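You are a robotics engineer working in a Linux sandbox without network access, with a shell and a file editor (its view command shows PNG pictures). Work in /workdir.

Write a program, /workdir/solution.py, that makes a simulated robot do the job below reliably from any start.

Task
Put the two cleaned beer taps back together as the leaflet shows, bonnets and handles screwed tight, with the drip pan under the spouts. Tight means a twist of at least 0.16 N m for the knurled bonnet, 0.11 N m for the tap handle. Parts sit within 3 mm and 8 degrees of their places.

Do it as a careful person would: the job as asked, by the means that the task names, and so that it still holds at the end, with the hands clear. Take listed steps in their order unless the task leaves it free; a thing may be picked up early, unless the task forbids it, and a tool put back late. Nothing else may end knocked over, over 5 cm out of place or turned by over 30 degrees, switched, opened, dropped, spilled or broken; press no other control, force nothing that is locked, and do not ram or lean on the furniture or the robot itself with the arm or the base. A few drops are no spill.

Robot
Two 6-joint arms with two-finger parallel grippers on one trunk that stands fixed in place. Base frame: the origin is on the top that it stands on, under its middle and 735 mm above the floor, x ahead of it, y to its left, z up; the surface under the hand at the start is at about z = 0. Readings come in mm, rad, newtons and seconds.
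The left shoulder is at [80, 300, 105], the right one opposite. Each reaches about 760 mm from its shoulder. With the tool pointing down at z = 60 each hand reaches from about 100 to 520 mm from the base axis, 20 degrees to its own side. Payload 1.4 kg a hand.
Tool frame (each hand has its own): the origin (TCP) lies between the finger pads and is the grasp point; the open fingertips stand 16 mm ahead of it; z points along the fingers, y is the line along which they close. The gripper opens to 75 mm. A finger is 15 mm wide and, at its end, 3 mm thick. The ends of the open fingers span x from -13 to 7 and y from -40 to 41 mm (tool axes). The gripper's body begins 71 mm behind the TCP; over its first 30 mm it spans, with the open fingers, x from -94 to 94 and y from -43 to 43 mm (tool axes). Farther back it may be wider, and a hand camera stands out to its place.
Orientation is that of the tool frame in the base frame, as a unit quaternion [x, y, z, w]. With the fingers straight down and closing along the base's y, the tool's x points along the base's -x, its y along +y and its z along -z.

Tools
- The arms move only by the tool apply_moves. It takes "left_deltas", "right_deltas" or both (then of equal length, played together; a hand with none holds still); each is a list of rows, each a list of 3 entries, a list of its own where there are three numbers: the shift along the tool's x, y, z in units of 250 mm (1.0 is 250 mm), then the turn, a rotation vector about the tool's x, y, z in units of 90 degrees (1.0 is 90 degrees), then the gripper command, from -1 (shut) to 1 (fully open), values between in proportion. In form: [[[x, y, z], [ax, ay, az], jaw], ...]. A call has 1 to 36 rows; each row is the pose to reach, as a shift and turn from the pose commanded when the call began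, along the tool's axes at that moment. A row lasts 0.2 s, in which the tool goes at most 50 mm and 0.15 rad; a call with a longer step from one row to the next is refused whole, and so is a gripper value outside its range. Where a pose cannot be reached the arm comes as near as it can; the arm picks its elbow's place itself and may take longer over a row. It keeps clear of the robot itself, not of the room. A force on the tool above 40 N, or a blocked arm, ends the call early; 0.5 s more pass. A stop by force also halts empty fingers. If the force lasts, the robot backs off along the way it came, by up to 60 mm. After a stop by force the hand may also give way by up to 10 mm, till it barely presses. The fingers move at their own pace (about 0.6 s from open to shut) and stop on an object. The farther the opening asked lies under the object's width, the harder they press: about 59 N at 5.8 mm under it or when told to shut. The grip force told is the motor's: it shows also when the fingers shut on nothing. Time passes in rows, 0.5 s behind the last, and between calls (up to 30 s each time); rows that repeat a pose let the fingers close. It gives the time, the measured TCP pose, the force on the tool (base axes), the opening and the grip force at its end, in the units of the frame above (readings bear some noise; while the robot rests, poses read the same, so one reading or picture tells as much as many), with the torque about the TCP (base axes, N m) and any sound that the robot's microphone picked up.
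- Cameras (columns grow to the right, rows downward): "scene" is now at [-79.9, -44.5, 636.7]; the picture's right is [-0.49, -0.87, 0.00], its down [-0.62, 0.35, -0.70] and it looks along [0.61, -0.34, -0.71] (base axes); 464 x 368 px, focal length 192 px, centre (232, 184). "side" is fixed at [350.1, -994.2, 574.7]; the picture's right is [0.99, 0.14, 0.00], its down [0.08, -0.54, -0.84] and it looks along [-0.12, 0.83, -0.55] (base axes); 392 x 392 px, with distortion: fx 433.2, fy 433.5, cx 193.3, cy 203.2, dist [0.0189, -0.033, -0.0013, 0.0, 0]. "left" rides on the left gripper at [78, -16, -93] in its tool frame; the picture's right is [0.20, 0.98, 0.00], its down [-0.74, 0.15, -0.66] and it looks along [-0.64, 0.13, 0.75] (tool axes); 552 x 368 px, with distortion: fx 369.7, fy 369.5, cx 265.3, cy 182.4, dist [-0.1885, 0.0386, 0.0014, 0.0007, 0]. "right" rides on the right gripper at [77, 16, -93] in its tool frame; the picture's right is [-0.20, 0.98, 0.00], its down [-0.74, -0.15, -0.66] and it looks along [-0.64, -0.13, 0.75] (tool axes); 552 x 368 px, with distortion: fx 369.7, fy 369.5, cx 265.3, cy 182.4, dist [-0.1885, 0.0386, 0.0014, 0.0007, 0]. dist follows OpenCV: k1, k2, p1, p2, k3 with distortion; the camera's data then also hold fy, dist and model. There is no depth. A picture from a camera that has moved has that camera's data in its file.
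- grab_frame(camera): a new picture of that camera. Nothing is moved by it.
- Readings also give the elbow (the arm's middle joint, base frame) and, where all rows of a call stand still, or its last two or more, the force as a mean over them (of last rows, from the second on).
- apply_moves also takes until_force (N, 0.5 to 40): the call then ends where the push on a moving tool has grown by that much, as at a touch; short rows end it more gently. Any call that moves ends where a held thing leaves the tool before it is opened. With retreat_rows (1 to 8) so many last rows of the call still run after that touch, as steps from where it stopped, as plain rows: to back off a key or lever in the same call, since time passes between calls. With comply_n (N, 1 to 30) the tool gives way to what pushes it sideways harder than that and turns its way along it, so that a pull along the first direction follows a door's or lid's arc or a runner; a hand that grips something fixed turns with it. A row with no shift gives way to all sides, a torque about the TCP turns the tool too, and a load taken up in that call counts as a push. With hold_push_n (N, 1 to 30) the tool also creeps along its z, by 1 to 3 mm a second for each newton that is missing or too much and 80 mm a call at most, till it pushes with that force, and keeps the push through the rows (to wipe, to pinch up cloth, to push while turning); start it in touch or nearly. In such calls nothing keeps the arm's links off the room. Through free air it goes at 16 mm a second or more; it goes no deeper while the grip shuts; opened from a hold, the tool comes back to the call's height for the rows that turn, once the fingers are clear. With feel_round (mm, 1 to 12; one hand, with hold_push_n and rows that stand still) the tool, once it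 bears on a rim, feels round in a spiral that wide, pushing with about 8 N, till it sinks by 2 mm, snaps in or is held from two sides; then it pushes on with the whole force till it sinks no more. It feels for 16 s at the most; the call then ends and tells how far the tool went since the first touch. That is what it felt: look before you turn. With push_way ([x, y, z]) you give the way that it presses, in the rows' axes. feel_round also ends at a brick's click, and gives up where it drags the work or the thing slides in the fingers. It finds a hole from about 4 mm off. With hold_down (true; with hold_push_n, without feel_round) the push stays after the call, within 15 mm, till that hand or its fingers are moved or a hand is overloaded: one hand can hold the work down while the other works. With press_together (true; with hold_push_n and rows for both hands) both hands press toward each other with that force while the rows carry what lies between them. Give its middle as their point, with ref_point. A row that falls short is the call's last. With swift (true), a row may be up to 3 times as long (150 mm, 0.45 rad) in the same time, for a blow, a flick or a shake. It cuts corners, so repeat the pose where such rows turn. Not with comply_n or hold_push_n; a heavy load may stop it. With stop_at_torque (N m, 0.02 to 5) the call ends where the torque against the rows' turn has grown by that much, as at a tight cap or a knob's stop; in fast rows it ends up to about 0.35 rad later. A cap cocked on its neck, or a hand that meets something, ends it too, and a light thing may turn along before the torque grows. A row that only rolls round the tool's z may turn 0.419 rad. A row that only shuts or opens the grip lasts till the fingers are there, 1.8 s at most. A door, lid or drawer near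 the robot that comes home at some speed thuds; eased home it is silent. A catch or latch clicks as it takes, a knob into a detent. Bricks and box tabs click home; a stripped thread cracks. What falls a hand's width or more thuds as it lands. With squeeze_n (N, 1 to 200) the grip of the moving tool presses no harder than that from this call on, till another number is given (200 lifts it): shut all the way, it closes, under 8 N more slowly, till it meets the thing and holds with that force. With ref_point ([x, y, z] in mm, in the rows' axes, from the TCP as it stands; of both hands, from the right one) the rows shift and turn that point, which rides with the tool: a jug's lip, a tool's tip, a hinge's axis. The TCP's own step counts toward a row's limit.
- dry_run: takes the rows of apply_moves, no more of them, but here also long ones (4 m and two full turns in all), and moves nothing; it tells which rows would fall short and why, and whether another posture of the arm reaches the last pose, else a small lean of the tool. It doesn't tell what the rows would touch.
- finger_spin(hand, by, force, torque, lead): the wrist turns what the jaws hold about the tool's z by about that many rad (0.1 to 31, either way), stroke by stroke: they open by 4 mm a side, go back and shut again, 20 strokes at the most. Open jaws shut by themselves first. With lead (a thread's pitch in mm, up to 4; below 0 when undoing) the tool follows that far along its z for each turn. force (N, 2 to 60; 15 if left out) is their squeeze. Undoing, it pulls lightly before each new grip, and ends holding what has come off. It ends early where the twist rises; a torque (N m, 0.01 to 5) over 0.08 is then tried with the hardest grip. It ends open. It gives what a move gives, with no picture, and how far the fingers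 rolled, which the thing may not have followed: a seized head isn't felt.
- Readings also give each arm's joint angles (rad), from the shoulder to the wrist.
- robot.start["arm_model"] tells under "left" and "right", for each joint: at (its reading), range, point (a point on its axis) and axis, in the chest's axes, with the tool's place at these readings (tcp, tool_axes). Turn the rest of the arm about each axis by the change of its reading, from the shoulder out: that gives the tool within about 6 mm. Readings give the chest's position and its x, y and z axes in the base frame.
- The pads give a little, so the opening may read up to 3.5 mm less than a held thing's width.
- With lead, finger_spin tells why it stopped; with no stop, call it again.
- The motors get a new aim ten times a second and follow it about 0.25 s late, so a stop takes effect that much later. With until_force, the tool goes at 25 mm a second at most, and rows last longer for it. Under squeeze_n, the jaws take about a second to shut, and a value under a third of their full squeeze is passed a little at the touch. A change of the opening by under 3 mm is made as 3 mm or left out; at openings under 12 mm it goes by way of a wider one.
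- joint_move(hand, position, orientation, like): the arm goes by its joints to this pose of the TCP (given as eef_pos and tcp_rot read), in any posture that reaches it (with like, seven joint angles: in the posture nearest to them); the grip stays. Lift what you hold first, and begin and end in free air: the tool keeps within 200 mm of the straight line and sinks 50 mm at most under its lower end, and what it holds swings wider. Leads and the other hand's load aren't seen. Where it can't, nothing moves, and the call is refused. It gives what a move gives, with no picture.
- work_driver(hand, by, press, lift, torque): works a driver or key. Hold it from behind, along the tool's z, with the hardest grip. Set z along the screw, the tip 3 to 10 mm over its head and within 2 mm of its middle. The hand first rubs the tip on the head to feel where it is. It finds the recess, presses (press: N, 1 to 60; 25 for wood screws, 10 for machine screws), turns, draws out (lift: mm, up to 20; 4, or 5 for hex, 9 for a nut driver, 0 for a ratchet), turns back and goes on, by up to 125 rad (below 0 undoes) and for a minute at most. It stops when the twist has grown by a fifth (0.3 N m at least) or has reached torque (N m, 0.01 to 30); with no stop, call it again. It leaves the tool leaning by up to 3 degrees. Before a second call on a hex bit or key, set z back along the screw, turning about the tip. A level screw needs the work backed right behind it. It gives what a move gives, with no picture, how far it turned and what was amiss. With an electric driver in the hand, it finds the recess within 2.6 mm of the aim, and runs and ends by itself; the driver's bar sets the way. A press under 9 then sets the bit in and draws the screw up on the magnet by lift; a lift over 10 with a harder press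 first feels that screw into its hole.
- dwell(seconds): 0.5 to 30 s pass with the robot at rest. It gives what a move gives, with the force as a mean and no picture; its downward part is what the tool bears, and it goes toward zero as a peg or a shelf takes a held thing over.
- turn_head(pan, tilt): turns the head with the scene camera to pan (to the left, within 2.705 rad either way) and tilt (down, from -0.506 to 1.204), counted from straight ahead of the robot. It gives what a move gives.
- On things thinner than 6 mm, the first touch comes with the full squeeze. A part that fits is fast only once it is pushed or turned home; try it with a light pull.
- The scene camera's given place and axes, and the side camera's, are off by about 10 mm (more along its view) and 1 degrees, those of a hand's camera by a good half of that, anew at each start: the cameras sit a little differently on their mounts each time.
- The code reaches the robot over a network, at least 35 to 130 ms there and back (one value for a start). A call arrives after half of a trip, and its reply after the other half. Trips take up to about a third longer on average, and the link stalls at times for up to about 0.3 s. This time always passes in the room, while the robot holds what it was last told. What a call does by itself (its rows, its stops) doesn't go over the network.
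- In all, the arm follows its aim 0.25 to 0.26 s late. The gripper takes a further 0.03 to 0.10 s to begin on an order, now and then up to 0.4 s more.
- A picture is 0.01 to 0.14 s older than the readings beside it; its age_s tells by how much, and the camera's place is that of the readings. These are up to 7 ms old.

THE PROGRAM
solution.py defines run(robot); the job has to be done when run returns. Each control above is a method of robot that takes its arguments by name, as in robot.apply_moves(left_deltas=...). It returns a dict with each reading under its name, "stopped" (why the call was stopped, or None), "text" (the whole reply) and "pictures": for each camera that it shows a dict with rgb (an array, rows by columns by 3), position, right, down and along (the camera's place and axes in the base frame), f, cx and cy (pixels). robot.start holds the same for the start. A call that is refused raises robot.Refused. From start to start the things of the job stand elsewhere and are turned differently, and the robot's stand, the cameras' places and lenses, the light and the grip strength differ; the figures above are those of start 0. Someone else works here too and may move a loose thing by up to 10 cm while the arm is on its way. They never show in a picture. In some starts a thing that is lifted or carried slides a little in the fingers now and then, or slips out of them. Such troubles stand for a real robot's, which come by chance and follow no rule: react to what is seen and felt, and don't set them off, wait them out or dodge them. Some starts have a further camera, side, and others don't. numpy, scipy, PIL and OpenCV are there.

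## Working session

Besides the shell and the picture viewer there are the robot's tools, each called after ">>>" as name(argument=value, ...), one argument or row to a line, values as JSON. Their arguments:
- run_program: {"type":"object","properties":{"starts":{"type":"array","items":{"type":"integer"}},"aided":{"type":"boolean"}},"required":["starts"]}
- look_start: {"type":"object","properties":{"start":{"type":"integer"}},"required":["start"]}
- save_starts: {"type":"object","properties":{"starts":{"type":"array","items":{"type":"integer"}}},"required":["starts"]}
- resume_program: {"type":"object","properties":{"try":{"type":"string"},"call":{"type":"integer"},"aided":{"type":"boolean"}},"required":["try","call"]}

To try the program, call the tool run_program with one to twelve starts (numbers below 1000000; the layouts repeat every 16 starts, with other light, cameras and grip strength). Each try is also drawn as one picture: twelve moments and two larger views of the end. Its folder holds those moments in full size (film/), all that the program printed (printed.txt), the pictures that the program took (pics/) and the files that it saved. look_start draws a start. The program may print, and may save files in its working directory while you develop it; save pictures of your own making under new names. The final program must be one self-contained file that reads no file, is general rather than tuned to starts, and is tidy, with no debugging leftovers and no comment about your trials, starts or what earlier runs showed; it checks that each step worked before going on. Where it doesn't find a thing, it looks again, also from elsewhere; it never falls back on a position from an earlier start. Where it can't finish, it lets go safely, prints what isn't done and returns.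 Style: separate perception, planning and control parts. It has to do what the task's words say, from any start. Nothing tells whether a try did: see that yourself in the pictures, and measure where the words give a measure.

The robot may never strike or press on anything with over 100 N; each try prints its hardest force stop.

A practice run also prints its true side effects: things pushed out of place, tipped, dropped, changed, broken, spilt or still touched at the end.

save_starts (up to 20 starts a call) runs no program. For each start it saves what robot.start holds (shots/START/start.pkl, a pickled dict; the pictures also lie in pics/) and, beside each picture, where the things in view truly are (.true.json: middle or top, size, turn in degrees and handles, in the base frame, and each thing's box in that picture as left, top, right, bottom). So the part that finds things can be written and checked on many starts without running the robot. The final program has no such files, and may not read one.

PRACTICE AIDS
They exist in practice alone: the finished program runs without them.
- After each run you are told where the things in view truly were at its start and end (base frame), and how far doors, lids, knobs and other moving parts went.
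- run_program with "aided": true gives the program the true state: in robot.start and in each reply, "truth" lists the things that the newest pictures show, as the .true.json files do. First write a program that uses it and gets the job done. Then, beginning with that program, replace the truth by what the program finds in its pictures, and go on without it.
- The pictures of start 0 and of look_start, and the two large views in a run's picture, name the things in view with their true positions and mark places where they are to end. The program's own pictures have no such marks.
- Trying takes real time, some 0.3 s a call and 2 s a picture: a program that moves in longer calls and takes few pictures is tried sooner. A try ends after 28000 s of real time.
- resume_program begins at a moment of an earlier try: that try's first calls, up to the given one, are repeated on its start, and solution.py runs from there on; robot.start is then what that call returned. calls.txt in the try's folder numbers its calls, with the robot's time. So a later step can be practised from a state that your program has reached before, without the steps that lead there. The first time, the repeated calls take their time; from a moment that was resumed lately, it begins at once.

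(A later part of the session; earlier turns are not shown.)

```bash
cd /workdir && cat src/70_steps.py && cat dev/e4.py dev/harness.py
```

```text
# ======================================================================================
# The steps of the leaflet
# ======================================================================================

PAN_TILT, PAN_LAID = np.radians(25), -68.0


def by_tip(tip, yaw, pitch):
    """The tool pose that has the middle of the fingertips' ends at this point."""
    tool = tool_pose(tip, yaw, pitch)
    return shifted(tool, -tool[:3, :3] @ TIP)


def neck_top(worker, side):
    return worker.stand.point(NECK_X, side * NECK_Y, NECK_TOP)


def lay_pan(worker, pan):
    """Lays the pan on the front of the plate, tilted so that the hand keeps clear of the spouts."""
    def grasp_for(pan):
        bearing = worker.plan.bearing(pan.position)
        return by_tip(pan.point(z=7), bearing + wrapped(heading(pan.pose) - bearing, np.pi), 0)

    def laid(shift=(0, 0, 0)):
        middle = PAN_LAID
        frame = pose((middle, 0, PLATE_TOP + (middle + 85) * np.tan(PAN_TILT) + 0.5), rotation([0, -PAN_TILT, 0]))
        options = [worker.stand.pose @ shifted(frame, shift) @ upright(0, yaw) @ inverse(worker.held.pose) for yaw in (np.pi / 2, -np.pi / 2)]
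        return max(options, key=lambda tool: -tool[:3, 0] @ worker.stand.pose[:3, 1])

    worker.take(pan, grasp_for, 68, 25, 22, 1.0)
    worker.slide(shifted(worker.tool(), UP * 30))
    worker.look()
    worker.travel(laid((-45, 0, 22)), pace=15)
    worker.look()
    worker.settle(laid((-18, 0, 7)), TIP, 1.5, 2.5)
    worker.look()
    worker.glide(laid((0, 0, 4)))
    worker.look()
    worker.trim(TIP, carry(laid((0, 0, 1)), TIP), 1.0, 1.5, 2)
    pan = worker.let_go(60, worker.stand.pose @ upright((PAN_LAID, 0, PLATE_TOP), np.pi / 2), (4, 1.5, 0.3, 0.01, 0.01, 0.03))
    worker.servo.sag[:] = 0
    worker.slide(shifted(worker.tool(), UP * 22))
    return pan


def push_pan(worker, pan):
    """Pushes the pan against the back rail with the shut fingers."""
    axes = worker.stand.pose[:3, :3] @ rotation([0, -PAN_TILT, 0]) @ tool_pose(0, np.pi / 2, 0)[:3, :3]

    def pushing(x, z=PLATE_TOP + 8):
        return pose(worker.stand.point(x - 2.6, 0, z) - axes @ TIP, axes)

    front = carry(inverse(worker.stand.pose), pan.position)[0] - PAN_SIZE[1] / 2
    worker.travel(pushing(front - 16, 55), 40)
    worker.look()
    front = carry(inverse(worker.stand.pose), pan.position)[0] - PAN_SIZE[1] / 2
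    worker.servo.grip(0, 10)
    worker.slide(pushing(front - 9))
    worker.glide(pushing(RAIL_BACK - PAN_SIZE[1] + 3), 1.5)
    worker.slide(pushing(-100, 50))
    worker.world.remove(pan)
    pan.pose = worker.stand.pose @ upright((RAIL_BACK - PAN_SIZE[1] / 2, 0, PLATE_TOP), np.pi / 2)
    worker.world.add(pan, (2, 1.5, 0.2, 0.005, 0.005, 0.02), worker.stand)
    worker.world.loosen(worker.stand, (0.5, 0.5, 0, 0, 0, 0.003), worker.riders)
    worker.travel(pushing(-100, 70), 60)
    worker.look()


def come_over(worker, place, rise):
    """Carries the load to just above its place, with a look on the way."""
    worker.travel(shifted(place(), UP * (rise + 15) - 35 * level(worker.plan.bearing(place()[:3, 3]))))
    worker.look()
    worker.travel(shifted(place(), UP * rise), pace=10)
    worker.look()


def step_back(worker, rise, opening):
    tool = worker.tool()
    worker.slide(shifted(tool, UP * 8))
    worker.travel(shifted(tool, UP * rise + 15 * level(worker.plan.bearing(tool[:3, 3]))), opening)
    worker.look()


def fit_seal(worker, seal, side):
    plan = worker.plan
    yaw = plan.bearing(neck_top(worker, side))
    pitch = plan.least_pitch(lambda pitch: [by_tip(neck_top(worker, side) + UP * 10, yaw, pitch)], np.radians(4))
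    worker.take(seal, lambda seal: by_tip(seal.point(z=1.0), plan.bearing(seal.position), pitch), 30, 8, 12, 0.4)
    worker.slide(shifted(worker.tool(), UP * 20))
    worker.look()

    def place():
        return holding(worker.held, tool_pose(0, yaw, pitch), neck_top(worker, side))

    come_over(worker, place, 12)
    worker.line_up(place, 0, (6, 3), 0.35)
    worker.lower(0, NECK_TOP - 1.5)
    seal = worker.let_go(26, upright(neck_top(worker, side) - UP * (NECK_TOP - SOCKET_FLOOR)))
    step_back(worker, 25, 50)
    return seal


def fit_lever(worker, holder, side):
    plan, world = worker.plan, worker.world
    slot = heading(worker.stand.pose)
    pitch = plan.least_pitch(lambda pitch: [by_tip(neck_top(worker, side) + UP * 40, slot + turn, pitch) for turn in (-0.5, 0, 0.5)], np.radians(8))
    yaw = slot
    for _ in range(3):
        lever = world.add(Thing("lever", upright(holder.point(z=BALL_IN_HOLDER))), (0.4, 0.4, 0.3, 0.03, 0.03, 1e-3), holder)
        worker.take(lever, lambda lever: by_tip(lever.point(z=10), yaw, pitch), 30, 20, 42, 0.5)
        yaws, scores = np.radians(np.arange(-90, 90, 3)), 0
        for rise in (17, 8, 8):
            worker.slide(shifted(worker.tool(), UP * rise))
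            scores = scores + tongue_scores(worker.look(), worker.arm.mount, worker.held, yaws)
        worker.held.kind, worker.held.pose = "keyed lever", worker.held.pose @ upright(0, yaws[scores.argmax()])
        turn = wrapped(heading(worker.tool() @ worker.held.pose) - yaw, np.pi)
        say("tongue", np.degrees(turn), np.round(scores[::3] / 3, 2).tolist())
        if abs(turn) < 0.45:
            break
        worker.line_up(lambda: holding(worker.held, tool_pose(0, yaw, pitch), holder.point(z=28)), LEVER_FOOT, (12, 9), 0.7)
        worker.lower(0, BALL_IN_HOLDER - 0.5)
        worker.servo.grip(30)
        worker.held = None
        lever = world.add(Thing("lever", upright(holder.point(z=BALL_IN_HOLDER))), (0.4, 0.4, 0.3, 0.03, 0.03, 1e-3), holder)
        worker.slide(shifted(worker.tool(), UP * 45))
        world.remove(lever)
        room = Room(world.things, 30)
        options = [option for option in yaw + turn + np.pi * np.arange(-1, 2) if plan.joints_for(by_tip(lever.point(z=10), option, pitch), margin=0.1) is not None]
        yaw = max(options, key=lambda option: min(room.gap(by_tip(lever.point(z=rise), option, pitch)) for rise in (30, 55)) - abs(wrapped(option - plan.bearing(lever.position))))

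    def place():
        tool = holding(worker.held, tool_pose(0, slot, pitch), neck_top(worker, side) - UP * (NECK_TOP - SOCKET_FLOOR + LEVER_FOOT))
        frame = tool @ worker.held.pose
        return turned(tool, frame[:3, 3], UP * wrapped(heading(worker.stand.pose) - heading(frame), np.pi))

    come_over(worker, place, 26)
    worker.line_up(place, LEVER_FOOT, (20, 6), 0.3)
    short = worker.lower(LEVER_FOOT, SOCKET_FLOOR - 5)
    say("lever short", short)
    short = worker.lower(0, BALL_IN_TAP - 1.5)
    say("lever short", short)
    worker.look()
    worker.held.kind = "lever"
    lever = worker.let_go(30, upright(neck_top(worker, side) - UP * (NECK_TOP - BALL_IN_TAP)), (0.3, 0.3, 1.5, 0.06, 0.06, 1e-3))
    worker.look()
    step_back(worker, 50, 50)
    return lever


def fit_ring(worker, ring, lever):
    plan = worker.plan
    yaw = plan.bearing(lever.position)
    pitch = plan.least_pitch(lambda pitch: [by_tip(lever.point(z=LEVER_TOP + 12), yaw, pitch)], np.radians(8))
    worker.take(ring, lambda ring: by_tip(ring.point(z=0.5), plan.bearing(ring.position), pitch), 30, 12, 14, 0.4)
    worker.slide(shifted(worker.tool(), UP * 20))
    worker.look()

    def place():
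        return holding(worker.held, tool_pose(0, yaw, pitch), lever.point(z=LEVER_TOP - 1.5))

    come_over(worker, place, 13)
    worker.line_up(place, 0, (8, 4), 0.4)
    say("ring short", worker.lower(0, lever.point(z=LEVER_TOP - 9)[2]))
    worker.look()
    ring = worker.let_go(30, lever.pose @ upright(UP * 4.6), (0.5, 0.5, 2, 0.05, 0.05, 1e-3))
    worker.world.loosen(lever, (0, 0, 0, 0.03, 0.03, 0))
    worker.look()
    step_back(worker, 20, 50)
    return ring


def put_bonnet(worker, bonnet, lever, side):
    plan = worker.plan
    yaw = plan.bearing(lever.position)
    pitch = plan.least_pitch(lambda pitch: [by_tip(lever.point(z=LEVER_TOP + 12), yaw, pitch)], np.radians(8))
    worker.take(bonnet, lambda bonnet: by_tip(bonnet.point(z=4), plan.bearing(bonnet.position), pitch), 55, 20, 24, 0.6)
    worker.slide(shifted(worker.tool(), UP * 20))
    worker.look()

    def on_stem():
        return holding(worker.held, tool_pose(0, yaw, pitch), lever.point(z=LEVER_TOP) - UP * (BONNET_CEILING + 1))

    def on_neck():
        return holding(worker.held, tool_pose(0, yaw, pitch), neck_top(worker, side))

    come_over(worker, on_stem, 26)
    worker.line_up(on_stem, BONNET_CEILING, (22, 6), 0.6)
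    say("bonnet short", worker.lower(BONNET_CEILING, lever.point(z=LEVER_TOP - 8)[2]))
    worker.world.loosen(lever, (0, 0, 0, 0.04, 0.04, 0))
    worker.look()
    worker.glide(shifted(on_neck(), UP * 9), 1.2)
    worker.line_up(on_neck, 0, (8, 4), 0.4)
    say("bonnet short", worker.lower(0, NECK_TOP - 6))
    worker.look()


def main(robot):
    w=restore('014_start2','seal1')
    for side,holder in zip((-1,1),by_y(w,'holder')):
        say(*rel(w,fit_lever(w,holder,side)),tru('lever')); checkpoint(w,f'lever{side}')
    for lever,ring in zip(by_y(w,'lever',True),by_y(w,'ring')):
        say(*rel(w,fit_ring(w,ring,lever)),*rel(w,lever),tru('lever','ring'))
    checkpoint(w,'rings')
    put_bonnet(w,by_y(w,'bonnet')[0],by_y(w,'lever',True)[0],-1); say(tru('lever','ring','bonnet')); checkpoint(w,'bonnet')
# ---- dev harness
import pickle,time,sys,traceback
np.set_printoptions(precision=1,suppress=True,linewidth=200)
class Rec:
    def __init__(s,robot):
        s._r=robot; s.start=robot.start; s.Refused=robot.Refused; s.n=0; s.log=[]; s.clock=0; s.truth=None
    def __getattr__(s,n):
        if n.startswith('_'): raise AttributeError(n)
        f=getattr(s._r,n)
        def g(**kw):
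            s.n+=1; r=f(**kw); s.clock=r.get('clock',s.clock); s.truth=r.get('truth',s.truth)
            if n not in ('grab_frame','dry_run'):
                if 'reach' in r['text'] or r['stopped'] or 'sound' in r['text'] or 'heard' in r['text']: say('!!',n,r['stopped'],[l for l in r['text'].split('\n') if not l.startswith(('left_','right','chest','head','clock'))])
            if n=='grab_frame':
                d=dict(r['pictures'][kw['camera']]); d['rgb']=cv2.imencode('.png',np.asarray(d['rgb']))[1]; pickle.dump(d,open(f'pic{s.n:04d}.pkl','wb'))
            s.log.append((s.n,n,{k:v for k,v in r.items() if k!='pictures' and not k.startswith('left')}))
            return r
        return g
    def __getstate__(s): return dict(n=s.n)
REC=None; TRACE=open('trace.txt','w'); NV=[0]
def say(*a):
    print(f'[{REC.n}|{REC.clock:.0f}]',*a,file=TRACE,flush=True)
def save_view(w,view,tag=''):
    pic=view.picture; cam=w.world.camera(view); NV[0]+=1
    d=dict(joints=view.joints,sense=view.sense,lens=(pic.focal,pic.centre,pic.distortion),cam=cam,mount=w.arm.mount,tool=w.arm.forward(view.joints,view.sense)[0],opening=w.servo.opening,
           things=[(t.kind,t.pose) for t in w.world.things],held=getattr(w,'held',None) and (w.held.kind,w.held.pose),n=REC.n,tag=tag)
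    pickle.dump(d,open(f'view{REC.n:04d}.pkl','wb'))
_look=Worker.look
def look(w,*a,**k):
    before=w.tool(); v=_look(w,*a,**k); e=twist_between(before,w.tool())*[1,1,1,1e3,1e3,1e3]
    h=getattr(w,'held',None)
    say('look',w.tool()[:3,3],'corr',e,' '.join(f'{t.kind[:2]}{t.match*100:.0f}' for t in w.world.things if t.seen>=10),*(['held',h.position,np.degrees(h.pose[:3,2]),round(h.match,2),h.seen] if h else []))
    save_view(w,v); return v
Worker.look=look
def checkpoint(w,name):
    pickle.dump(w.__dict__ and dump_state(w),open(f'ck_{name}.pkl','wb')); say('CHECKPOINT',name,'call',REC.n); print('ck',name,REC.n)
def dump_state(o,memo=None):
    memo={} if memo is None else memo
    if id(o) in memo: return memo[id(o)]
    if isinstance(o,Rec): return ('@robot',)
    if type(o).__name__ in globals() and isinstance(globals()[type(o).__name__],type) and hasattr(o,'__dict__') and type(o).__module__==Rec.__module__:
        r=memo[id(o)]={'@class':type(o).__name__}; r.update({k:dump_state(v,memo) for k,v in o.__dict__.items()}); return r
    if isinstance(o,list): return [dump_state(v,memo) for v in o]
    if isinstance(o,dict): return {k:dump_state(v,memo) for k,v in o.items() if k!='pictures'}
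    return o
def load_state(o,memo=None):
    memo={} if memo is None else memo
    if id(o) in memo: return memo[id(o)]
    if isinstance(o,tuple) and len(o)==1 and o[0]=='@robot': return REC
    if isinstance(o,dict) and '@class' in o:
        r=memo[id(o)]=object.__new__(globals()[o['@class']]); r.__dict__.update({k:load_state(v,memo) for k,v in o.items() if k!='@class'}); return r
    if isinstance(o,list): return [load_state(v,memo) for v in o]
    if isinstance(o,dict): return {k:load_state(v,memo) for k,v in o.items()}
    return o
def restore(run,name):
    return load_state(pickle.load(open(f'/workdir/runs/{run}/ck_{name}.pkl','rb')))
def run(robot):
    global REC
    REC=Rec(robot); t0=time.time(); pickle.dump(dict(robot.start),open('start.pkl','wb'))
    try: main(REC)
    except Exception: say(traceback.format_exc()); print(traceback.format_exc()[-900:])
    finally: pickle.dump(REC.log,open('log.pkl','wb')); print('real',round(time.time()-t0),'cpu',round(time.process_time()),'calls',REC.n)
def _wrap(cls,name,after):
    f=getattr(cls,name)
    def g(s,*a,**k):
        n=REC.n; r=f(s,*a,**k); after(s,REC.n-n,*a,**k); return r
    setattr(cls,name,g)
_wrap(Worker,'trim',lambda w,n,point,goal,*a,**k: say('trim',n,np.round(goal-carry(w.tool(),point),2).tolist()))
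_wrap(Worker,'glide',lambda w,n,tool,*a,**k: say('glide err',twist_between(w.tool(),tool)*[1,1,1,1e3,1e3,1e3],'F',w.servo.reading('ft_force')))
_wrap(Worker,'dip',lambda w,n,point,depth,*a,**k: say('dip',depth,'at',carry(inverse(w.stand.pose)@w.tool(),point),'F',w.servo.reading('ft_force')))
_wrap(Servo,'grip',lambda s,n,*a,**k: say('grip',a,s.opening,s.reading('finger_force')))
_wrap(Servo,'shake_to',lambda s,n,target,chosen=1.0,*a,**k: say('  shake',np.round((target-s.joints)*1e3,1)*chosen,'sag',s.sag*1e3))
_wrap(Worker,'slide',lambda w,n,tool,*a,**k: say('slide err',twist_between(w.tool(),tool)*[1,1,1,1e3,1e3,1e3],'F',w.servo.reading('ft_force')))
def rel(w,t): f=inverse(w.stand.pose)@t.pose; return t.kind,f[:3,3],np.degrees([heading(f),f[0,2],f[1,2]]),round(t.match,2)
def by_y(w,kind,high=False): return sorted([t for t in w.world.of_kind(kind) if (t.position[2]>100)==high],key=lambda t:t.position[1])
def tru(*names):
    return [(t['name'].split()[-1],t['centre'],t['yaw'],t['tilt'],t['foot_top_z']) for t in REC.truth or [] if t['name'].split()[-1] in names and (t['centre'][2]>100 or 'pan' in t['name'])]
```

```bash
cd /workdir && cat src/60_work.py src/50_servo.py
```

```text
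# ======================================================================================
# Control: looking, carrying and fitting
# ======================================================================================

TIP = np.array([0.0, 0.0, FINGERTIP])
PARTS = {"pan": 1, "bonnet": 2, "handle": 2, "holder": 2, "seal": 2, "ring": 2}


class Worker:
    """One arm with its camera, and what it knows of the work."""

    def __init__(self, robot):
        found = find_board_and_stand(Picture(robot.start["pictures"]["scene"]))
        if found is None:
            raise Trouble("the tap stand was not found")
        self.board, stand = found
        hand = "right" if stand[1, 3] < 0 else "left"
        chain = Chain(robot.start, hand)
        self.servo = Servo(robot, hand, chain)
        first = Picture(robot.start["pictures"][hand])
        self.told_mount = inverse(self.servo.told_tool()) @ first.told_pose
        self.arm = ArmModel(chain, self.told_mount)
        self.world = World(self.arm)
        self.plan = Planner(self.world)
        self.stand = self.world.add(Thing("stand", stand), (15, 15, *STANDING, 0.05))
        self.riders, self.held = [], None

    def tool(self):
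        return self.arm.forward(self.servo.joints, self.servo.sense)[0]

    def reach(self, tool, guess=None):
        joints = self.plan.joints_for(tool, guess)
        if joints is None:
            raise Trouble("a pose is out of reach")
        return joints

    def view(self):
        servo = self.servo
        picture = servo.picture(servo.hand)
        joints = servo.chain.solve(picture.told_pose @ inverse(self.told_mount), servo.joints)
        fingers = silhouette(picture, self.arm.mount, finger_hulls(servo.opening), 3)
        return View(picture, servo.joints if joints is None else joints, servo.sense, fingers)

    def look(self):
        view = self.view()
        if self.held:
            self.held.observe(view, self.arm.mount)
        self.world.observe(view)
        return view

    # ---- moving

    def travel(self, tool, opening=None, pace=25.0):
        """Goes by a clear way to this position, leaning the tool more if its reach requires it."""
        goal = self.plan.nearest(tool, 0.03)
        if goal is None:
            raise Trouble("a place is out of reach")
        widest = max(self.servo.opening, opening or 0)
        self.servo.sag *= np.abs(goal - self.servo.joints).max() < 0.3
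        self.servo.follow(self.plan.route(self.servo.joints, goal, Room(self.world.things, widest, self.held)), pace, opening)

    def line(self, tool, step, start=None):
        """The joint path of a straight move to this pose."""
        start = self.tool() if start is None else start
        twist, path = twist_between(start, tool), [self.servo.joints]
        count = 1 + int(max(np.linalg.norm(twist[:3]), 150 * np.linalg.norm(twist[3:])) / step)
        for i in range(count):
            path.append(self.reach(nudged(start, twist * (i + 1) / count), path[-1]))
        return np.array(path[1:])

    def slide(self, tool, step=4.0):
        self.servo.play(self.servo.leading(self.line(tool, step)))

    def glide(self, tool, step=1.0):
        """A slow and exact straight move."""
        path = self.line(tool, step)
        self.servo.shake_along(np.vstack([path] + [path[-1]] * 3))

    def rates(self, point):
        """How a point of the tool frame moves per rad of each joint."""
        tool, pivots, axes = self.arm.forward(self.servo.joints, self.servo.sense)
        return joint_twists(pivots, axes, carry(tool, point))[:3]

    def trim(self, point, goal, across=0.35, height=0.8, tries=5):
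        """Brings a point of the tool frame to the goal with the wrist and the shoulder alone."""
        for _ in range(tries):
            error, rates = goal - carry(self.tool(), point), self.rates(point)
            if np.linalg.norm(error[:2]) < across and abs(error[2]) < height:
                return
            change = np.zeros(6)
            change[[3, 4]] = np.linalg.solve(rates[:2, [3, 4]], error[:2])
            if abs((error - rates @ change)[2]) > height:
                change[[1, 3, 4]] = np.linalg.solve(rates[:, [1, 3, 4]], error)
            chosen = np.linalg.norm(rates * change, axis=0) > 0.5 * across
            self.servo.shake_to(self.servo.joints + change * chosen, chosen, 1.4, 10)

    def settle(self, tool, point, across=0.35, height=0.8):
        target = self.reach(tool, self.servo.joints)
        if self.servo.shake_to(target) > 0.007:
            self.servo.shake_to(target)
        self.trim(point, carry(tool, point), across, height)

    def dip(self, point, depth, step=0.6):
        """Lowers a point of the tool frame with the shoulder alone, so that no other joint slips."""
        change = -depth / self.rates(point)[2, 1]
        shares = np.linspace(0, 1, 2 + int(abs(depth) / step))
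        self.servo.play(self.servo.joints + np.outer(shares * change + np.sign(change) * FRICTION[1], np.eye(6)[1]))

    def above(self, tool, point, gap):
        """The pose from which a dip by the gap leads to this one."""
        joints = self.reach(tool)
        _, pivots, axes = self.arm.forward(joints)
        joints[1] += gap / joint_twists(pivots, axes, carry(tool, point))[2, 1]
        return self.arm.forward(joints)[0]

    def line_up(self, place, spot, gaps, across):
        """Brings a spot of the load to rest the last of these gaps above its place, on the arc of a dip.

        place() gives the tool's pose with the load at its place, by what is known at that moment.
        """
        def aim(gap):
            point = self.held.point(z=spot)
            return point, self.above(place(), point, gap)

        point, tool = aim(gaps[0])
        self.settle(tool, point, 1.0, 1.5)
        for gap in gaps:
            point, tool = aim(gap)
            drop = (carry(self.tool(), point) - carry(tool, point))[2]
            if drop > 1.5:
                self.dip(point, drop)
            for _ in range(3 if gap == gaps[-1] else 0):
                self.look()
                point, tool = aim(gap)
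                tool = self.above(place(), point, gap - np.clip((carry(tool, point) - carry(self.tool(), point))[2], -1.5, 1.5))
                if np.linalg.norm((carry(tool, point) - carry(self.tool(), point))[:2]) < 1.25 * across:
                    break
                self.trim(point, carry(tool, point), across, 1.2)

    def lower(self, spot, height, step=0.6):
        """Dips a spot of the load to this height, and tells by how much it stays above it."""
        point = self.held.point(z=spot)
        self.dip(point, carry(self.tool(), point)[2] - height, step)
        return carry(self.tool(), point)[2] - height

    def swing(self, start, pivot, angle, sink=0.0, step=0.11, **options):
        """Turns the tool from the start pose about the vertical through the pivot."""
        path = [self.servo.joints]
        for share in np.linspace(0, 1, 2 + int(abs(angle) / step)):
            path.append(self.reach(shifted(turned(start, pivot, UP * angle * share), -UP * sink * share), path[-1]))
        self.servo.play(self.servo.leading(path[1:]), **options)

    # ---- finding

    def calibrate_mount(self):
        shots = []
        for opening in (FULL_OPENING, 15, 45):
            self.servo.grip(opening)
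            shots.append((self.servo.picture(self.servo.hand), self.servo.opening))
        mount = find_mount(shots, self.told_mount)
        if mount is None:
            raise Trouble("the fingers do not show in the hand camera")
        self.arm.mount = mount

    def survey(self):
        stops = self.plan.survey(self.board, self.stand.pose)
        swing = self.plan.bearing(self.tool()[:3, 3]) - self.plan.bearing(stops[0][:3, 3])
        self.travel(turned(stops[0], self.plan.foot, UP * swing))
        self.calibrate_mount()
        for index, stop in enumerate(stops):
            self.travel(stop, FULL_OPENING, 30)
            view = self.look()
            if index:
                discover(self.world, view, self.board, PARTS)
        for kind, number in PARTS.items():
            for thing in sorted(self.world.of_kind(kind), key=lambda thing: -thing.sightings)[number:]:
                self.world.remove(thing)

    # ---- taking and leaving

    def take(self, part, grasp_for, opening, force, clear_height, across=0.5):
        """Grips a part. grasp_for(part) gives the tool's pose; clear_height is where the open fingers pass over it."""
        for rise in (clear_height + 45, clear_height):
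            grasp = grasp_for(part)
            self.travel(shifted(grasp, UP * rise - 25 * unit(grasp[:3, 0] * [1, 1, 0]) * (part.kind == "pan" and rise > clear_height)), opening)
            self.look()
        self.glide(grasp_for(part), 2.0)
        self.look()
        grasp = grasp_for(part)
        self.trim(TIP, carry(grasp, TIP), across, max(across, 0.7))
        self.servo.grip(0, force)
        frame = inverse(self.tool()) @ part.pose
        grip_point = carry(frame, UP * ((carry(grasp, TIP - UP * 4) - part.position) @ part.pose[:3, 2]))
        self.world.remove(part)
        self.held = Load(part.kind, shifted(frame, [0, -grip_point[1], 0]), grip_point * [1, 0, 1])
        self.look()

    def let_go(self, opening, frame=None, spread=(1, 1, 1, 0.03, 0.03, 0.02)):
        """Opens the fingers; the part joins those on the stand, at this pose or where it was held."""
        part = Thing(self.held.kind, self.tool() @ self.held.pose if frame is None else frame)
        self.servo.grip(opening)
        self.held = None
        self.riders.append(self.world.add(part, spread, self.stand))
        return part


# ======================================================================================
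# Control: the arm
# ======================================================================================

FRICTION = np.array([0.006, 0.016, 0.017, 0.015, 0.012, 0.013])
SHAKE_SIGNS = np.array([1, 1, -1, 1, -1, 1])
MOST_ROWS = 36


class Servo:
    """Drives one arm by joint angles. Each joint trails its command by its friction."""

    def __init__(self, robot, hand, chain):
        self.robot, self.hand, self.chain = robot, hand, chain
        self.command, self.joints, self.sense = chain.rest.copy(), chain.rest.copy(), np.zeros(6)
        self.reply, self.jaw, self.squeeze = robot.start, FULL_OPENING, 200
        self.sag = np.zeros(6)

    def reading(self, name):
        return np.array(self.reply[f"{self.hand}_{name}"])

    @property
    def opening(self):
        return float(self.reading("opening"))

    def told_tool(self):
        return pose(self.reading("eef_pos"), Rotation.from_quat(self.reading("tcp_rot")).as_matrix())

    def _take(self, reply):
        self.reply = reply
        told = self.reading("joint angles")[JOINTS]
        joints = self.chain.solve(self.told_tool(), told)
        joints = told if joints is None or np.abs(joints - told).max() > 0.01 else joints
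        self.sense = np.clip(self.sense + (joints - self.joints) / 0.003, -1, 1)
        self.joints = joints

    def play(self, commands, jaws=None, **options):
        """Sends joint commands, one a row, with the finger openings to go with them."""
        commands = np.clip(commands + self.sag, self.chain.low + 0.002, self.chain.high - 0.002)
        jaws = np.clip(np.broadcast_to(self.jaw if jaws is None else jaws, len(commands)), 0, FULL_OPENING)
        for first in range(0, len(commands), MOST_ROWS):
            back, rows = inverse(self.chain.forward(self.command)[0]), []
            for command, jaw in zip(commands[first:first + MOST_ROWS], jaws[first:]):
                step = back @ self.chain.forward(command)[0]
                rows.append([(step[:3, 3] / 250).tolist(), (rotation_vector(step[:3, :3]) / (np.pi / 2)).tolist(), 2 * jaw / FULL_OPENING - 1])
            self._take(self.robot.apply_moves(**{f"{self.hand}_deltas": rows}, squeeze_n=self.squeeze, **options))
            self.command, self.jaw = command, float(jaw)
            if self.reply["stopped"]:
                self.command = self.joints.copy()
                raise Trouble(f"the arm stopped: {self.reply['stopped']}")

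    def leading(self, path):
        """The commands that draw the joints along a path against their friction."""
        commands, expected = [], self.joints.copy()
        for joints in path:
            way = joints - expected
            moving = np.abs(way) > 0.001
            commands.append(joints + FRICTION * np.sign(way) * moving)
            expected = np.where(moving, joints, expected)
        return np.array(commands)

    def stepped(self, waypoints, pace):
        """A path through the waypoints in rows of at most this pace in mm, and a turn to match."""
        path, last = [], self.joints
        for joints in waypoints:
            step = twist_between(self.chain.forward(last)[0], self.chain.forward(joints)[0])
            turn = max(np.linalg.norm(step[3:]), np.abs(joints - last).max())
            count = int(max(np.linalg.norm(step[:3]) / pace, turn / min(0.07, pace / 250))) + 1
            path += [last + (joints - last) * (i + 1) / count for i in range(count)]
            last = joints

    def follow(self, waypoints, pace=20.0, jaw=None):
        self.play(self.leading(self.stepped(waypoints, pace)), jaw)

    def shake_to(self, target, chosen=1.0, strongest=1.6, rows=12):
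        """Rocks the chosen joints about the target with a dying swing, so that friction leaves them near it.

        What they still lack is taken for sag and made up for from then on, so the hand has to be in free air.
        """
        swings = np.linspace(strongest, 0.8, rows) * (-1) ** (np.arange(rows) // 2)
        self.play(np.vstack([target + np.outer(swings, FRICTION * SHAKE_SIGNS * chosen), target]))
        self.sense = self.sense * (1 - chosen)
        error = (target - self.joints) * chosen
        self.sag = np.clip(self.sag + error - np.clip(error, -0.002, 0.002), -0.03, 0.03)
        return np.abs(error).max()

    def shake_along(self, path, chosen=1.0, strength=1.1):
        """Follows a path while rocking the chosen joints just enough to keep them from sticking."""
        swings = strength * (-1) ** (np.arange(len(path)) // 2)
        self.play(np.vstack([path + np.outer(swings, FRICTION * SHAKE_SIGNS * chosen), path[-1]]))
        self.sense = self.sense * (1 - chosen)

    def grip(self, opening, force=200):
        self.squeeze = force
        self.play(np.tile(self.command - self.sag, (2, 1)), opening)

    def picture(self, camera):
        return Picture(self.robot.grab_frame(camera=camera)["pictures"][camera])
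```

>>> resume_program(
  try="014_start2",
  call=138,
  aided=true,
)

```text
start 2: the program ran to its end; ended at 654 s after 209 calls; force stops 0; side effects: tap bonnet1 is still touched; picture: runs/015_start2/film.png
truly, at the start (base frame, mm): tap lever middle [355.0, -100.0, 42.0], turned -90.0 degrees; bearing ring middle [280.0, -35.0, 20.0], turned -90.0 degrees; tap seal middle [280.0, -420.0, 19.0], turned -90.0 degrees; tap lever middle [355.0, -420.0, 42.0], turned 0.0 degrees; bearing ring middle [280.0, -485.0, 20.0], turned -90.0 degrees; drip pan middle [350.0, -570.0, 18.0], turned 0.0 degrees; knurled bonnet middle [360.0, -20.0, 19.0], turned -90.0 degrees; tap handle middle [440.0, -60.0, 53.0], turned -90.0 degrees; knurled bonnet middle [360.0, -500.0, 19.0], turned -90.0 degrees; tap handle middle [440.0, -460.0, 53.0], turned -90.0 degrees; wash basket middle [355.0, 302.0, 50.0], turned 0.0 degrees; tap board middle [350.0, -260.0, 13.0], turned -90.0 degrees; tap stand middle [380.0, -260.0, 77.0], turned -90.0 degrees; tap leaflet middle [656.0, 5.0, 133.0], turned -90.0 degrees; small wooden bin middle [425.0, -790.0, 38.0], turned -90.0 degrees
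truly, at the end (base frame, mm): tap lever middle [372.0, -212.0, 152.0], turned -90.0 degrees; bearing ring middle [372.0, -212.0, 146.0], turned -118.0 degrees; tap lever middle [372.0, -308.0, 152.0], turned -90.0 degrees; drip pan middle [331.0, -261.0, 32.0], turned 90.0 degrees; knurled bonnet middle [360.0, -20.0, 19.0], turned -90.0 degrees; tap handle middle [440.0, -60.0, 53.0], turned -90.0 degrees; knurled bonnet middle [372.0, -308.0, 149.0], turned -57.0 degrees; tap handle middle [440.0, -460.0, 53.0], turned -90.0 degrees; wash basket middle [355.0, 302.0, 50.0], turned 0.0 degrees; tap stand middle [380.0, -260.0, 77.0], turned -90.0 degrees; tap board middle [350.0, -260.0, 13.0], turned -90.0 degrees; tap leaflet middle [656.0, 5.0, 133.0], turned -90.0 degrees
ck lever-1 70
ck lever1 113
ck rings 177
ck bonnet 209
real 424 cpu 24 calls 209
```

```bash
cd /workdir && cat src/00_head.py src/10_shapes.py src/20_arm.py
```

```text
"""Reassembles two beer taps with one arm, guided by its hand camera.

Lengths are in mm and angles in rad unless a name says otherwise. Poses are 4x4 matrices.
The work frame is the base frame levelled and raised so that the top of the board is z = 0.

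Parts of this file: geometry, shapes, arm model, perception, planning, control, the job.
"""
import cv2
import numpy as np
from scipy.spatial import ConvexHull
from scipy.spatial.transform import Rotation


class Trouble(Exception):
    """A step did not work out."""


# ======================================================================================
# Geometry
# ======================================================================================

UP = np.array([0.0, 0.0, 1.0])


def rotation(vector):
    return cv2.Rodrigues(np.array(vector, float))[0]


def rotation_vector(matrix):
    axis = np.array([matrix[2, 1] - matrix[1, 2], matrix[0, 2] - matrix[2, 0], matrix[1, 0] - matrix[0, 1]])
    sine = np.linalg.norm(axis) / 2
    if sine < 1e-9:
        return axis / 2
    return axis / (2 * sine) * np.arctan2(sine, (np.trace(matrix) - 1) / 2)


def pose(position=(0, 0, 0), axes=np.eye(3)):
    frame = np.eye(4)
    frame[:3, :3] = axes
    frame[:3, 3] = position
    return frame


def upright(position, yaw=0.0):
    return pose(position, rotation(UP * yaw))


def inverse(frame):
    return pose(-frame[:3, :3].T @ frame[:3, 3], frame[:3, :3].T)


def carry(frame, points):
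    return np.asarray(points, float) @ frame[:3, :3].T + frame[:3, 3]


def nudged(frame, twist):
    """The frame shifted by twist[:3] and turned about its own origin by twist[3:], in the parent's axes."""
    return pose(frame[:3, 3] + twist[:3], rotation(twist[3:]) @ frame[:3, :3])


def shifted(frame, shift):
    return pose(frame[:3, 3] + shift, frame[:3, :3])


def turned(frame, pivot, turn):
    matrix = rotation(turn)
    return pose(pivot + matrix @ (frame[:3, 3] - pivot), matrix @ frame[:3, :3])


def twist_between(start, end):
    return np.r_[end[:3, 3] - start[:3, 3], rotation_vector(end[:3, :3] @ start[:3, :3].T)]


def heading(frame):
    return np.arctan2(frame[1, 0], frame[0, 0])


def lean(frame):
    return np.arccos(np.clip(frame[2, 2], -1, 1))


def wrapped(angle, period=2 * np.pi):
    return (angle + period / 2) % period - period / 2


def cross(a, b):
    return np.stack([a[..., 1] * b[..., 2] - a[..., 2] * b[..., 1],
                     a[..., 2] * b[..., 0] - a[..., 0] * b[..., 2],
                     a[..., 0] * b[..., 1] - a[..., 1] * b[..., 0]], -1)


def unit(vectors):
    return vectors / np.maximum(np.linalg.norm(vectors, axis=-1, keepdims=True), 1e-12)


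def grid(xs, ys, z=0.0):
    return np.stack(np.meshgrid(xs, ys, [z], indexing="ij"), -1).reshape(-1, 3).astype(float)


def circle(radius, z, count=12):
    angles = np.arange(count) * 2 * np.pi / count
    return np.c_[radius * np.cos(angles), radius * np.sin(angles), np.full(count, z)]


# ======================================================================================
# Shapes of the things, each in its own frame with z up
# ======================================================================================

class Lathe:
    """A turned solid. The profile lists (radius, height) upward on the outside, then inward and down a bore.

    rims and flanks name the profile's corners and stretches whose edges show well in pictures.
    """

    AXES = {"z": np.eye(3), "x": np.eye(3)[[2, 0, 1]], "y": np.eye(3)[[1, 2, 0]]}

    def __init__(self, profile, rims=(), flanks=(), origin=(0, 0, 0), axis="z"):
        self.profile, self.rims, self.flanks = np.array(profile, float), rims, flanks
        self.frame = pose(origin, self.AXES[axis])
        self.centre = carry(self.frame, UP * (self.profile[:, 1].min() + self.profile[:, 1].max()) / 2)
        self.radius = np.hypot(self.profile[:, 0].max(), np.ptp(self.profile[:, 1]) / 2)

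    def edges(self, eye, step):
        """Points and tangents of the edges that may show from the eye."""
        eye = carry(inverse(self.frame), eye)
        points, tangents = [np.zeros((0, 3))], [np.zeros((0, 3))]
        for radius, height in self.profile[list(self.rims)]:
            angles = np.linspace(0, 2 * np.pi, max(8, int(2 * np.pi * radius / step)), endpoint=False)
            points.append(np.c_[radius * np.cos(angles), radius * np.sin(angles), np.full(len(angles), height)])
            tangents.append(np.c_[-np.sin(angles), np.cos(angles), 0 * angles])
        for i in self.flanks:
            (r0, h0), (r1, h1) = self.profile[i:i + 2]
            cosine = (r0 + (r1 - r0) / (h1 - h0) * (eye[2] - h0)) / max(np.hypot(*eye[:2]), 1e-6)
            if abs(cosine) < 1:
                count = max(1, int((h1 - h0) / step))
                for angle in np.arctan2(eye[1], eye[0]) + np.array([1, -1]) * np.arccos(cosine):
                    low, high = (np.array([r * np.cos(angle), r * np.sin(angle), h]) for r, h in ((r0, h0), (r1, h1)))
                    points.append(low + np.outer((np.arange(count) + 0.5) / count, high - low))
                    tangents.append(np.tile(high - low, (count, 1)))
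        return carry(self.frame, np.vstack(points)), np.vstack(tangents) @ self.frame[:3, :3].T

    def hides(self, points, eye):
        points, eye = carry(inverse(self.frame), points), carry(inverse(self.frame), eye)
        (x, y, z), (dx, dy, dz) = points.T, unit(eye - points).T
        hit = np.zeros(len(points), bool)
        with np.errstate(all="ignore"):
            for (r0, h0), (r1, h1) in zip(self.profile, self.profile[1:]):
                if h0 == h1:
                    way = (h0 - z) / dz
                    radius = np.hypot(x + way * dx, y + way * dy)
                    hit |= (way > 0.4) & (radius > min(r0, r1)) & (radius < max(r0, r1))
                    continue
                slope = (r1 - r0) / (h1 - h0)
                radius, growth = r0 - 0.03 * np.sign(h1 - h0) + slope * (z - h0), slope * dz
                a, b = dx * dx + dy * dy - growth ** 2, x * dx + y * dy - radius * growth
                root = np.sqrt(b * b - a * (x * x + y * y - radius ** 2))
                for way in ((root - b) / a, (-root - b) / a):
                    hit |= (way > 0.4) & (z + way * dz > min(h0, h1)) & (z + way * dz < max(h0, h1))
        return hit

    def corners(self):
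        """Points whose hull encloses the solid."""
        angles = np.arange(16) * np.pi / 8
        return carry(self.frame, [(r * np.cos(a), r * np.sin(a), h) for r, h in self.profile for a in angles])

    def skin(self):
        """Points all over the solid's surface."""
        stretches = [np.linspace(a, b, 2 + int(np.linalg.norm(b - a) / 10)) for a, b in zip(self.profile, self.profile[1:])]
        return carry(self.frame, np.vstack([circle(r, h, 3 + int(0.7 * r)) for r, h in np.unique(np.vstack(stretches), axis=0)]))


class Faceted:
    """A convex solid with flat faces; lines name the pairs of its corners between which an edge shows."""

    def __init__(self, corners, lines):
        self.points, self.lines = np.array(corners, float), lines
        self.faces = np.unique(ConvexHull(self.points).equations.round(6), axis=0)
        self.centre = self.points.mean(0)
        self.radius = np.linalg.norm(self.points - self.centre, axis=1).max()

    def edges(self, eye, step):
        points, tangents = [np.zeros((0, 3))], [np.zeros((0, 3))]
        for start, end in self.points[np.array(self.lines, int).reshape(-1, 2)]:
            count = int(np.linalg.norm(end - start) / (step * (2.5 if self.radius > 15 else 0.6)))
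            points.append(start + np.outer((np.arange(count) + 0.5) / max(count, 1), end - start))
            tangents.append(np.tile(end - start, (count, 1)))
        return np.vstack(points), np.vstack(tangents)

    def hides(self, points, eye):
        heights = points @ self.faces[:, :3].T + self.faces[:, 3] + 0.05
        rates = (eye - points) @ self.faces[:, :3].T + 1e-9
        enter, leave = np.where(rates < 0, -heights / rates, 0).max(1), np.where(rates > 0, -heights / rates, 1).min(1)
        return leave > enter

    def corners(self):
        return self.points

    def skin(self):
        """Points all over the top of the solid's bounding box."""
        low, high = self.points.min(0), self.points.max(0)
        return grid(*(np.linspace(a, b, 2 + int((b - a) / 12)) for a, b in zip(low[:2], high[:2])), high[2])


def block(low, high, bottom_shows=True):
    corners = low + np.indices((2, 2, 2)).reshape(3, -1).T * np.subtract(high, low)
    top = [(1, 3), (3, 7), (7, 5), (5, 1)]
    return Faceted(corners, top + [(a - 1, b - 1) for a, b in top if bottom_shows])


def plate(profile, thickness):
    """A flat solid whose (x, z) profile is open at the top."""
    corners = [(x, side * thickness / 2, z) for x, z in profile for side in (1, -1)]
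    return Faceted(corners, [(i, i + 2) for i in range(len(corners) - 2)] + [(i, i + 1) for i in range(2, len(corners) - 2, 2)])


BOARD_SIZE = (300.0, 720.0, 9.0)
PAN_SIZE = (150.0, 50.0, 18.0)
PLATE_TOP = 13.0
RAIL_FRONT, RAIL_BACK, RAIL_SIDE, RAIL_WIDTH, RAIL_TOP = -78.0, -22.2, 77.5, 3.9, 20.1
NECK_X, NECK_Y, NECK_TOP, SOCKET_FLOOR = -8.5, 47.9, 135.8, 121.8
SPOUT_X, SPOUT_END = -43.2, 60.5
PEG_TOP = 8.0
LEVER_TOP, LEVER_FOOT, BALL_IN_HOLDER, BALL_IN_TAP = 44.2, -18.0, 19.8, 131.7
BONNET_HEIGHT, BONNET_CEILING = 20.0, 16.0


def stand_solids():
    solids = [
        block((-85, -105, 3), (85, 105, PLATE_TOP)),
        block((RAIL_BACK, -RAIL_SIDE - RAIL_WIDTH, PLATE_TOP), (RAIL_BACK + RAIL_WIDTH, RAIL_SIDE + RAIL_WIDTH, RAIL_TOP)),
        Lathe([(0, -75), (20, -75), (20, 75), (0, 75)], flanks=[1], origin=(55.4, 0, 96.4), axis="y"),
        Lathe([(19.9, PLATE_TOP), (19.9, 96.4)], rims=[0], flanks=[0], origin=(55.4, 0, 0)),
    ]
    for side in (1, -1):
        near, far = sorted([side * RAIL_SIDE, side * (RAIL_SIDE + RAIL_WIDTH)])
        solids += [
            block((RAIL_FRONT, near, PLATE_TOP), (RAIL_BACK, far, RAIL_TOP)),
            Lathe([(12.85, 110), (12.85, NECK_TOP), (10.6, NECK_TOP), (9.5, NECK_TOP - 1.5), (9.5, SOCKET_FLOOR), (0, SOCKET_FLOOR)],
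                  rims=[1, 2, 3], flanks=[0], origin=(NECK_X, side * NECK_Y, 0)),
            Lathe([(7.05, SPOUT_END), (7.05, 82)], rims=[0], flanks=[0], origin=(SPOUT_X, side * NECK_Y, 0)),
            Lathe([(0, -43), (8, -43), (8, -28), (13, -18), (13, 27), (17, 27), (17, 55)], origin=(0, side * NECK_Y, 100), axis="x"),
        ]
    return solids


BALL = [(8.3 * np.cos(angle), 8.3 * np.sin(angle)) for angle in np.radians([-60, -45, -30, -15, 0, 15, 33.5])]
LEVER = Lathe(BALL + [(4, 4.6), (4, 32.6), (4, LEVER_TOP - 1.15), (2.85, LEVER_TOP), (0, LEVER_TOP)], rims=[6, 8, 10], flanks=[0, 1, 2, 3, 4, 5, 7, 8])
TONGUE = plate([(-5.6, -6), (-5.6, LEVER_FOOT + 2.8), (-3.8, LEVER_FOOT), (3.8, LEVER_FOOT), (5.6, LEVER_FOOT + 2.8), (5.6, -6)], 4.7)

SOLIDS = {
    "stand": stand_solids(),
    "pan": [block((-PAN_SIZE[0] / 2, -PAN_SIZE[1] / 2, 0), (PAN_SIZE[0] / 2, PAN_SIZE[1] / 2, PAN_SIZE[2]), False)]
    + [block((x - 2.9, -19, 17), (x + 2.9, 19, PAN_SIZE[2]), False) for x in 12.9 * np.arange(-5, 6)],
    "seal": [Lathe([(8.8, 0), (8.8, 4), (6.1, 4), (6.1, 0)], rims=[0, 1, 2], flanks=[0])],
    "holder": [Lathe([(13.3, 0), (13.3, 16), (6.5, 16), (6.5, 0)], rims=[0, 1], flanks=[0])],
    "lever": [LEVER],
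    "tongue": [TONGUE],
    "keyed lever": [LEVER, TONGUE],
    "ring": [Lathe([(8.85, 0), (8.85, 6), (4.6, 6), (4.6, 0)], rims=[0, 1, 2], flanks=[0])],
    "bonnet": [Lathe([(17.5, 0), (17.5, 20), (5.3, 20), (5.3, 16), (0, 16)], rims=[0, 1, 2], flanks=[0])],
    "handle": [Lathe([(9.07, 0), (9.07, 14.5), (9.37, 14.5), (14.07, 76), (11, 85), (0, 87)], rims=[0, 2], flanks=[0, 2])],
}

# One finger in the tool frame, y counted outward from its pad: corners, the edges that show, and two convex pieces.
FINGER_CORNERS = np.array([(7, 0, 16), (7, 2.9, 16), (-6, 0, 15.2), (7.1, 0, 0), (7.1, 7.6, -11.3), (7.2, 3.2, -52),
                           (7.2, 23.4, -49.2), (-47.9, 2.1, -32.3), (12, 3, -75), (12, 32, -64), (-70, 2, -57)], float)
FINGER_EDGES = [(0, 1), (0, 2), (0, 3), (1, 4), (3, 5), (4, 6), (2, 7)]
FINGER_PIECES = [[0, 1, 2, 3, 4], [2, 3, 4, 5, 6, 7], [5, 6, 7, 8, 9, 10]]
FINGER_BASE = block((-94, 0, -75), (12, 30, -58))
PALM = block((-94, -43, -101), (35, 43, -71))
WRIST = block((-80, -35, -190), (-10, 35, -101))
HAND_CAMERA = block((60, -38, -122), (104, 38, -78))
FINGERTIP = 16.0
FULL_OPENING = 75.0


# ======================================================================================
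# Arm model
# ======================================================================================

JOINTS = [0, 1, 3, 4, 5, 6]
ELBOW_LIMIT = 2.85


class Chain:
    """The nominal kinematics of one arm, in the base frame."""

    def __init__(self, start, hand):
        model = start["arm_model"][hand]
        self.rest = np.array(model["at"])[JOINTS]
        self.low, self.high = np.array(model["range"])[JOINTS].T
        self.high[2] = min(self.high[2], ELBOW_LIMIT)
        chest = np.array(start["chest position"])
        self.pivots = np.array(model["point"])[JOINTS] + chest
        self.axes = unit(np.array(model["axis"])[JOINTS])
        self.tool = pose(np.array(model["tcp"]) + chest, Rotation.from_matrix(np.array(model["tool_axes"]).T).as_matrix())

    def forward(self, joints):
        """The tool's pose, and a point on each joint's axis with that axis."""
        turn, shift = np.eye(3), np.zeros(3)
        pivots, axes = np.empty((6, 3)), np.empty((6, 3))
        for i in range(6):
            pivots[i], axes[i] = turn @ self.pivots[i] + shift, turn @ self.axes[i]
            turn = turn @ rotation(self.axes[i] * (joints[i] - self.rest[i]))
            shift = pivots[i] - turn @ self.pivots[i]
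        return pose(shift, turn) @ self.tool, pivots, axes

    def solve(self, goal, guess, forward=None):
        """The joint angles that put the tool at the goal, or None. Joint limits are not checked."""
        joints = np.array(guess, float)
        for _ in range(40):
            tool, pivots, axes = (forward or self.forward)(joints)
            error = twist_between(tool, goal)
            if np.abs(error[:3]).max() < 0.01 and np.abs(error[3:]).max() < 5e-5:
                return joints
            step = np.linalg.lstsq(joint_twists(pivots, axes, tool[:3, 3]), error, rcond=1e-6)[0]
            joints += step * min(1.0, 0.4 / np.abs(step).max())
        return None

    def margin(self, joints):
        return min((joints - self.low).min(), (self.high - joints).min())


def joint_twists(pivots, axes, point):
    """How a frame at this point shifts and turns per rad of each joint."""
    return np.vstack([cross(axes, point - pivots).T, axes.T])


class ArmModel:
    """Where the tool and its camera truly are in the work frame, given the joint readings.

    The errors of the nominal chain are a vector of parameters that perception estimates.
    """

    SPREADS = {
        "offset": [0.004, 0.03, 0.03, 0.03, 0.03, 0.04],
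        "gain": [0.008] * 6,
        "sag": [0.002, 0.004, 0.002],
        "play": [0.0015] + [0.001] * 5,
        "stretch": [1.5, 1.5],
        "base": [8.0, 0.012, 0.015],
        "mount": [1.5, 1.5, 1.5, 0.006, 0.006, 0.006],
        "drift": [0.0012] * 6,
    }
    USUAL_POSTURE = np.array([0.0, 0.2, 1.7, 1.2, 1.57, 0.0])

    def __init__(self, chain, mount):
        self.chain, self.mount = chain, mount
        self.spread = np.concatenate(list(self.SPREADS.values()))
        ends = np.cumsum([len(spread) for spread in self.SPREADS.values()])
        self.slot = {name: slice(end - len(spread), end) for (name, spread), end in zip(self.SPREADS.items(), ends)}
        self.errors = np.zeros(ends[-1])
        self.errors[self.slot["base"]][0] = -BOARD_SIZE[2] - 2
        self.errors[self.slot["play"]] = [-0.002] + [-0.0005] * 5

    def _loads(self, joints):
        """The gravity torque on the shoulder, the elbow and the wrist, roughly in N m."""
        tool, pivots, axes = self.chain.forward(joints)
        spots = np.array([(pivots[1] + pivots[2]) / 2, (pivots[2] + pivots[3]) / 2, pivots[3], pivots[4], carry(tool, [0, 0, -110])])
        weights = np.array([1.0, 1.0, 0.45, 0.4, 0.8]) * 9.81e-3
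        return np.array([weights[first:] @ (cross(spots[first:] - pivots[joint], -UP) @ axes[joint])
                         for joint, first in ((1, 0), (2, 1), (3, 3))])

    def forward(self, joints, sense=0.0):
        """Like Chain.forward. The sense is the way that each joint last moved, from -1 to 1."""
        error = {name: self.errors[slot] for name, slot in self.slot.items()}
        true = joints + error["offset"] + error["drift"] + error["play"] * sense + error["gain"] * (joints - self.USUAL_POSTURE)
        true[1:4] += error["sag"] * self._loads(joints)
        tool, pivots, axes = self.chain.forward(true)
        tool = shifted(tool, error["stretch"] @ unit(np.diff(pivots[1:4], axis=0)))
        tool = tool @ nudged(self.mount, error["mount"]) @ inverse(self.mount)
        foot = self.chain.pivots[0]
        base = shifted(turned(np.eye(4), foot, [error["base"][1], error["base"][2], 0]), UP * error["base"][0])
        return base @ tool, carry(base, pivots), axes @ base[:3, :3].T

    def camera(self, joints, sense):
        """The camera's pose, and its twist per unit of each error."""
        tool, pivots, axes = self.forward(joints, sense)
        camera = tool @ self.mount
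        twists = joint_twists(pivots, axes, camera[:3, 3])
        base = joint_twists(self.chain.pivots[[0, 0]], np.eye(3)[:2], camera[:3, 3])
        columns = {
            "offset": twists,
            "gain": twists * (joints - self.USUAL_POSTURE),
            "sag": twists[:, 1:4] * self._loads(joints),
            "play": twists * sense,
            "stretch": np.vstack([unit(np.diff(pivots[1:4], axis=0)).T, np.zeros((3, 2))]),
            "base": np.c_[np.r_[UP, 0, 0, 0], base],
            "mount": np.kron(np.eye(2), tool[:3, :3]),
            "drift": twists,
        }
        return camera, np.hstack([columns[name] for name in self.SPREADS])
```

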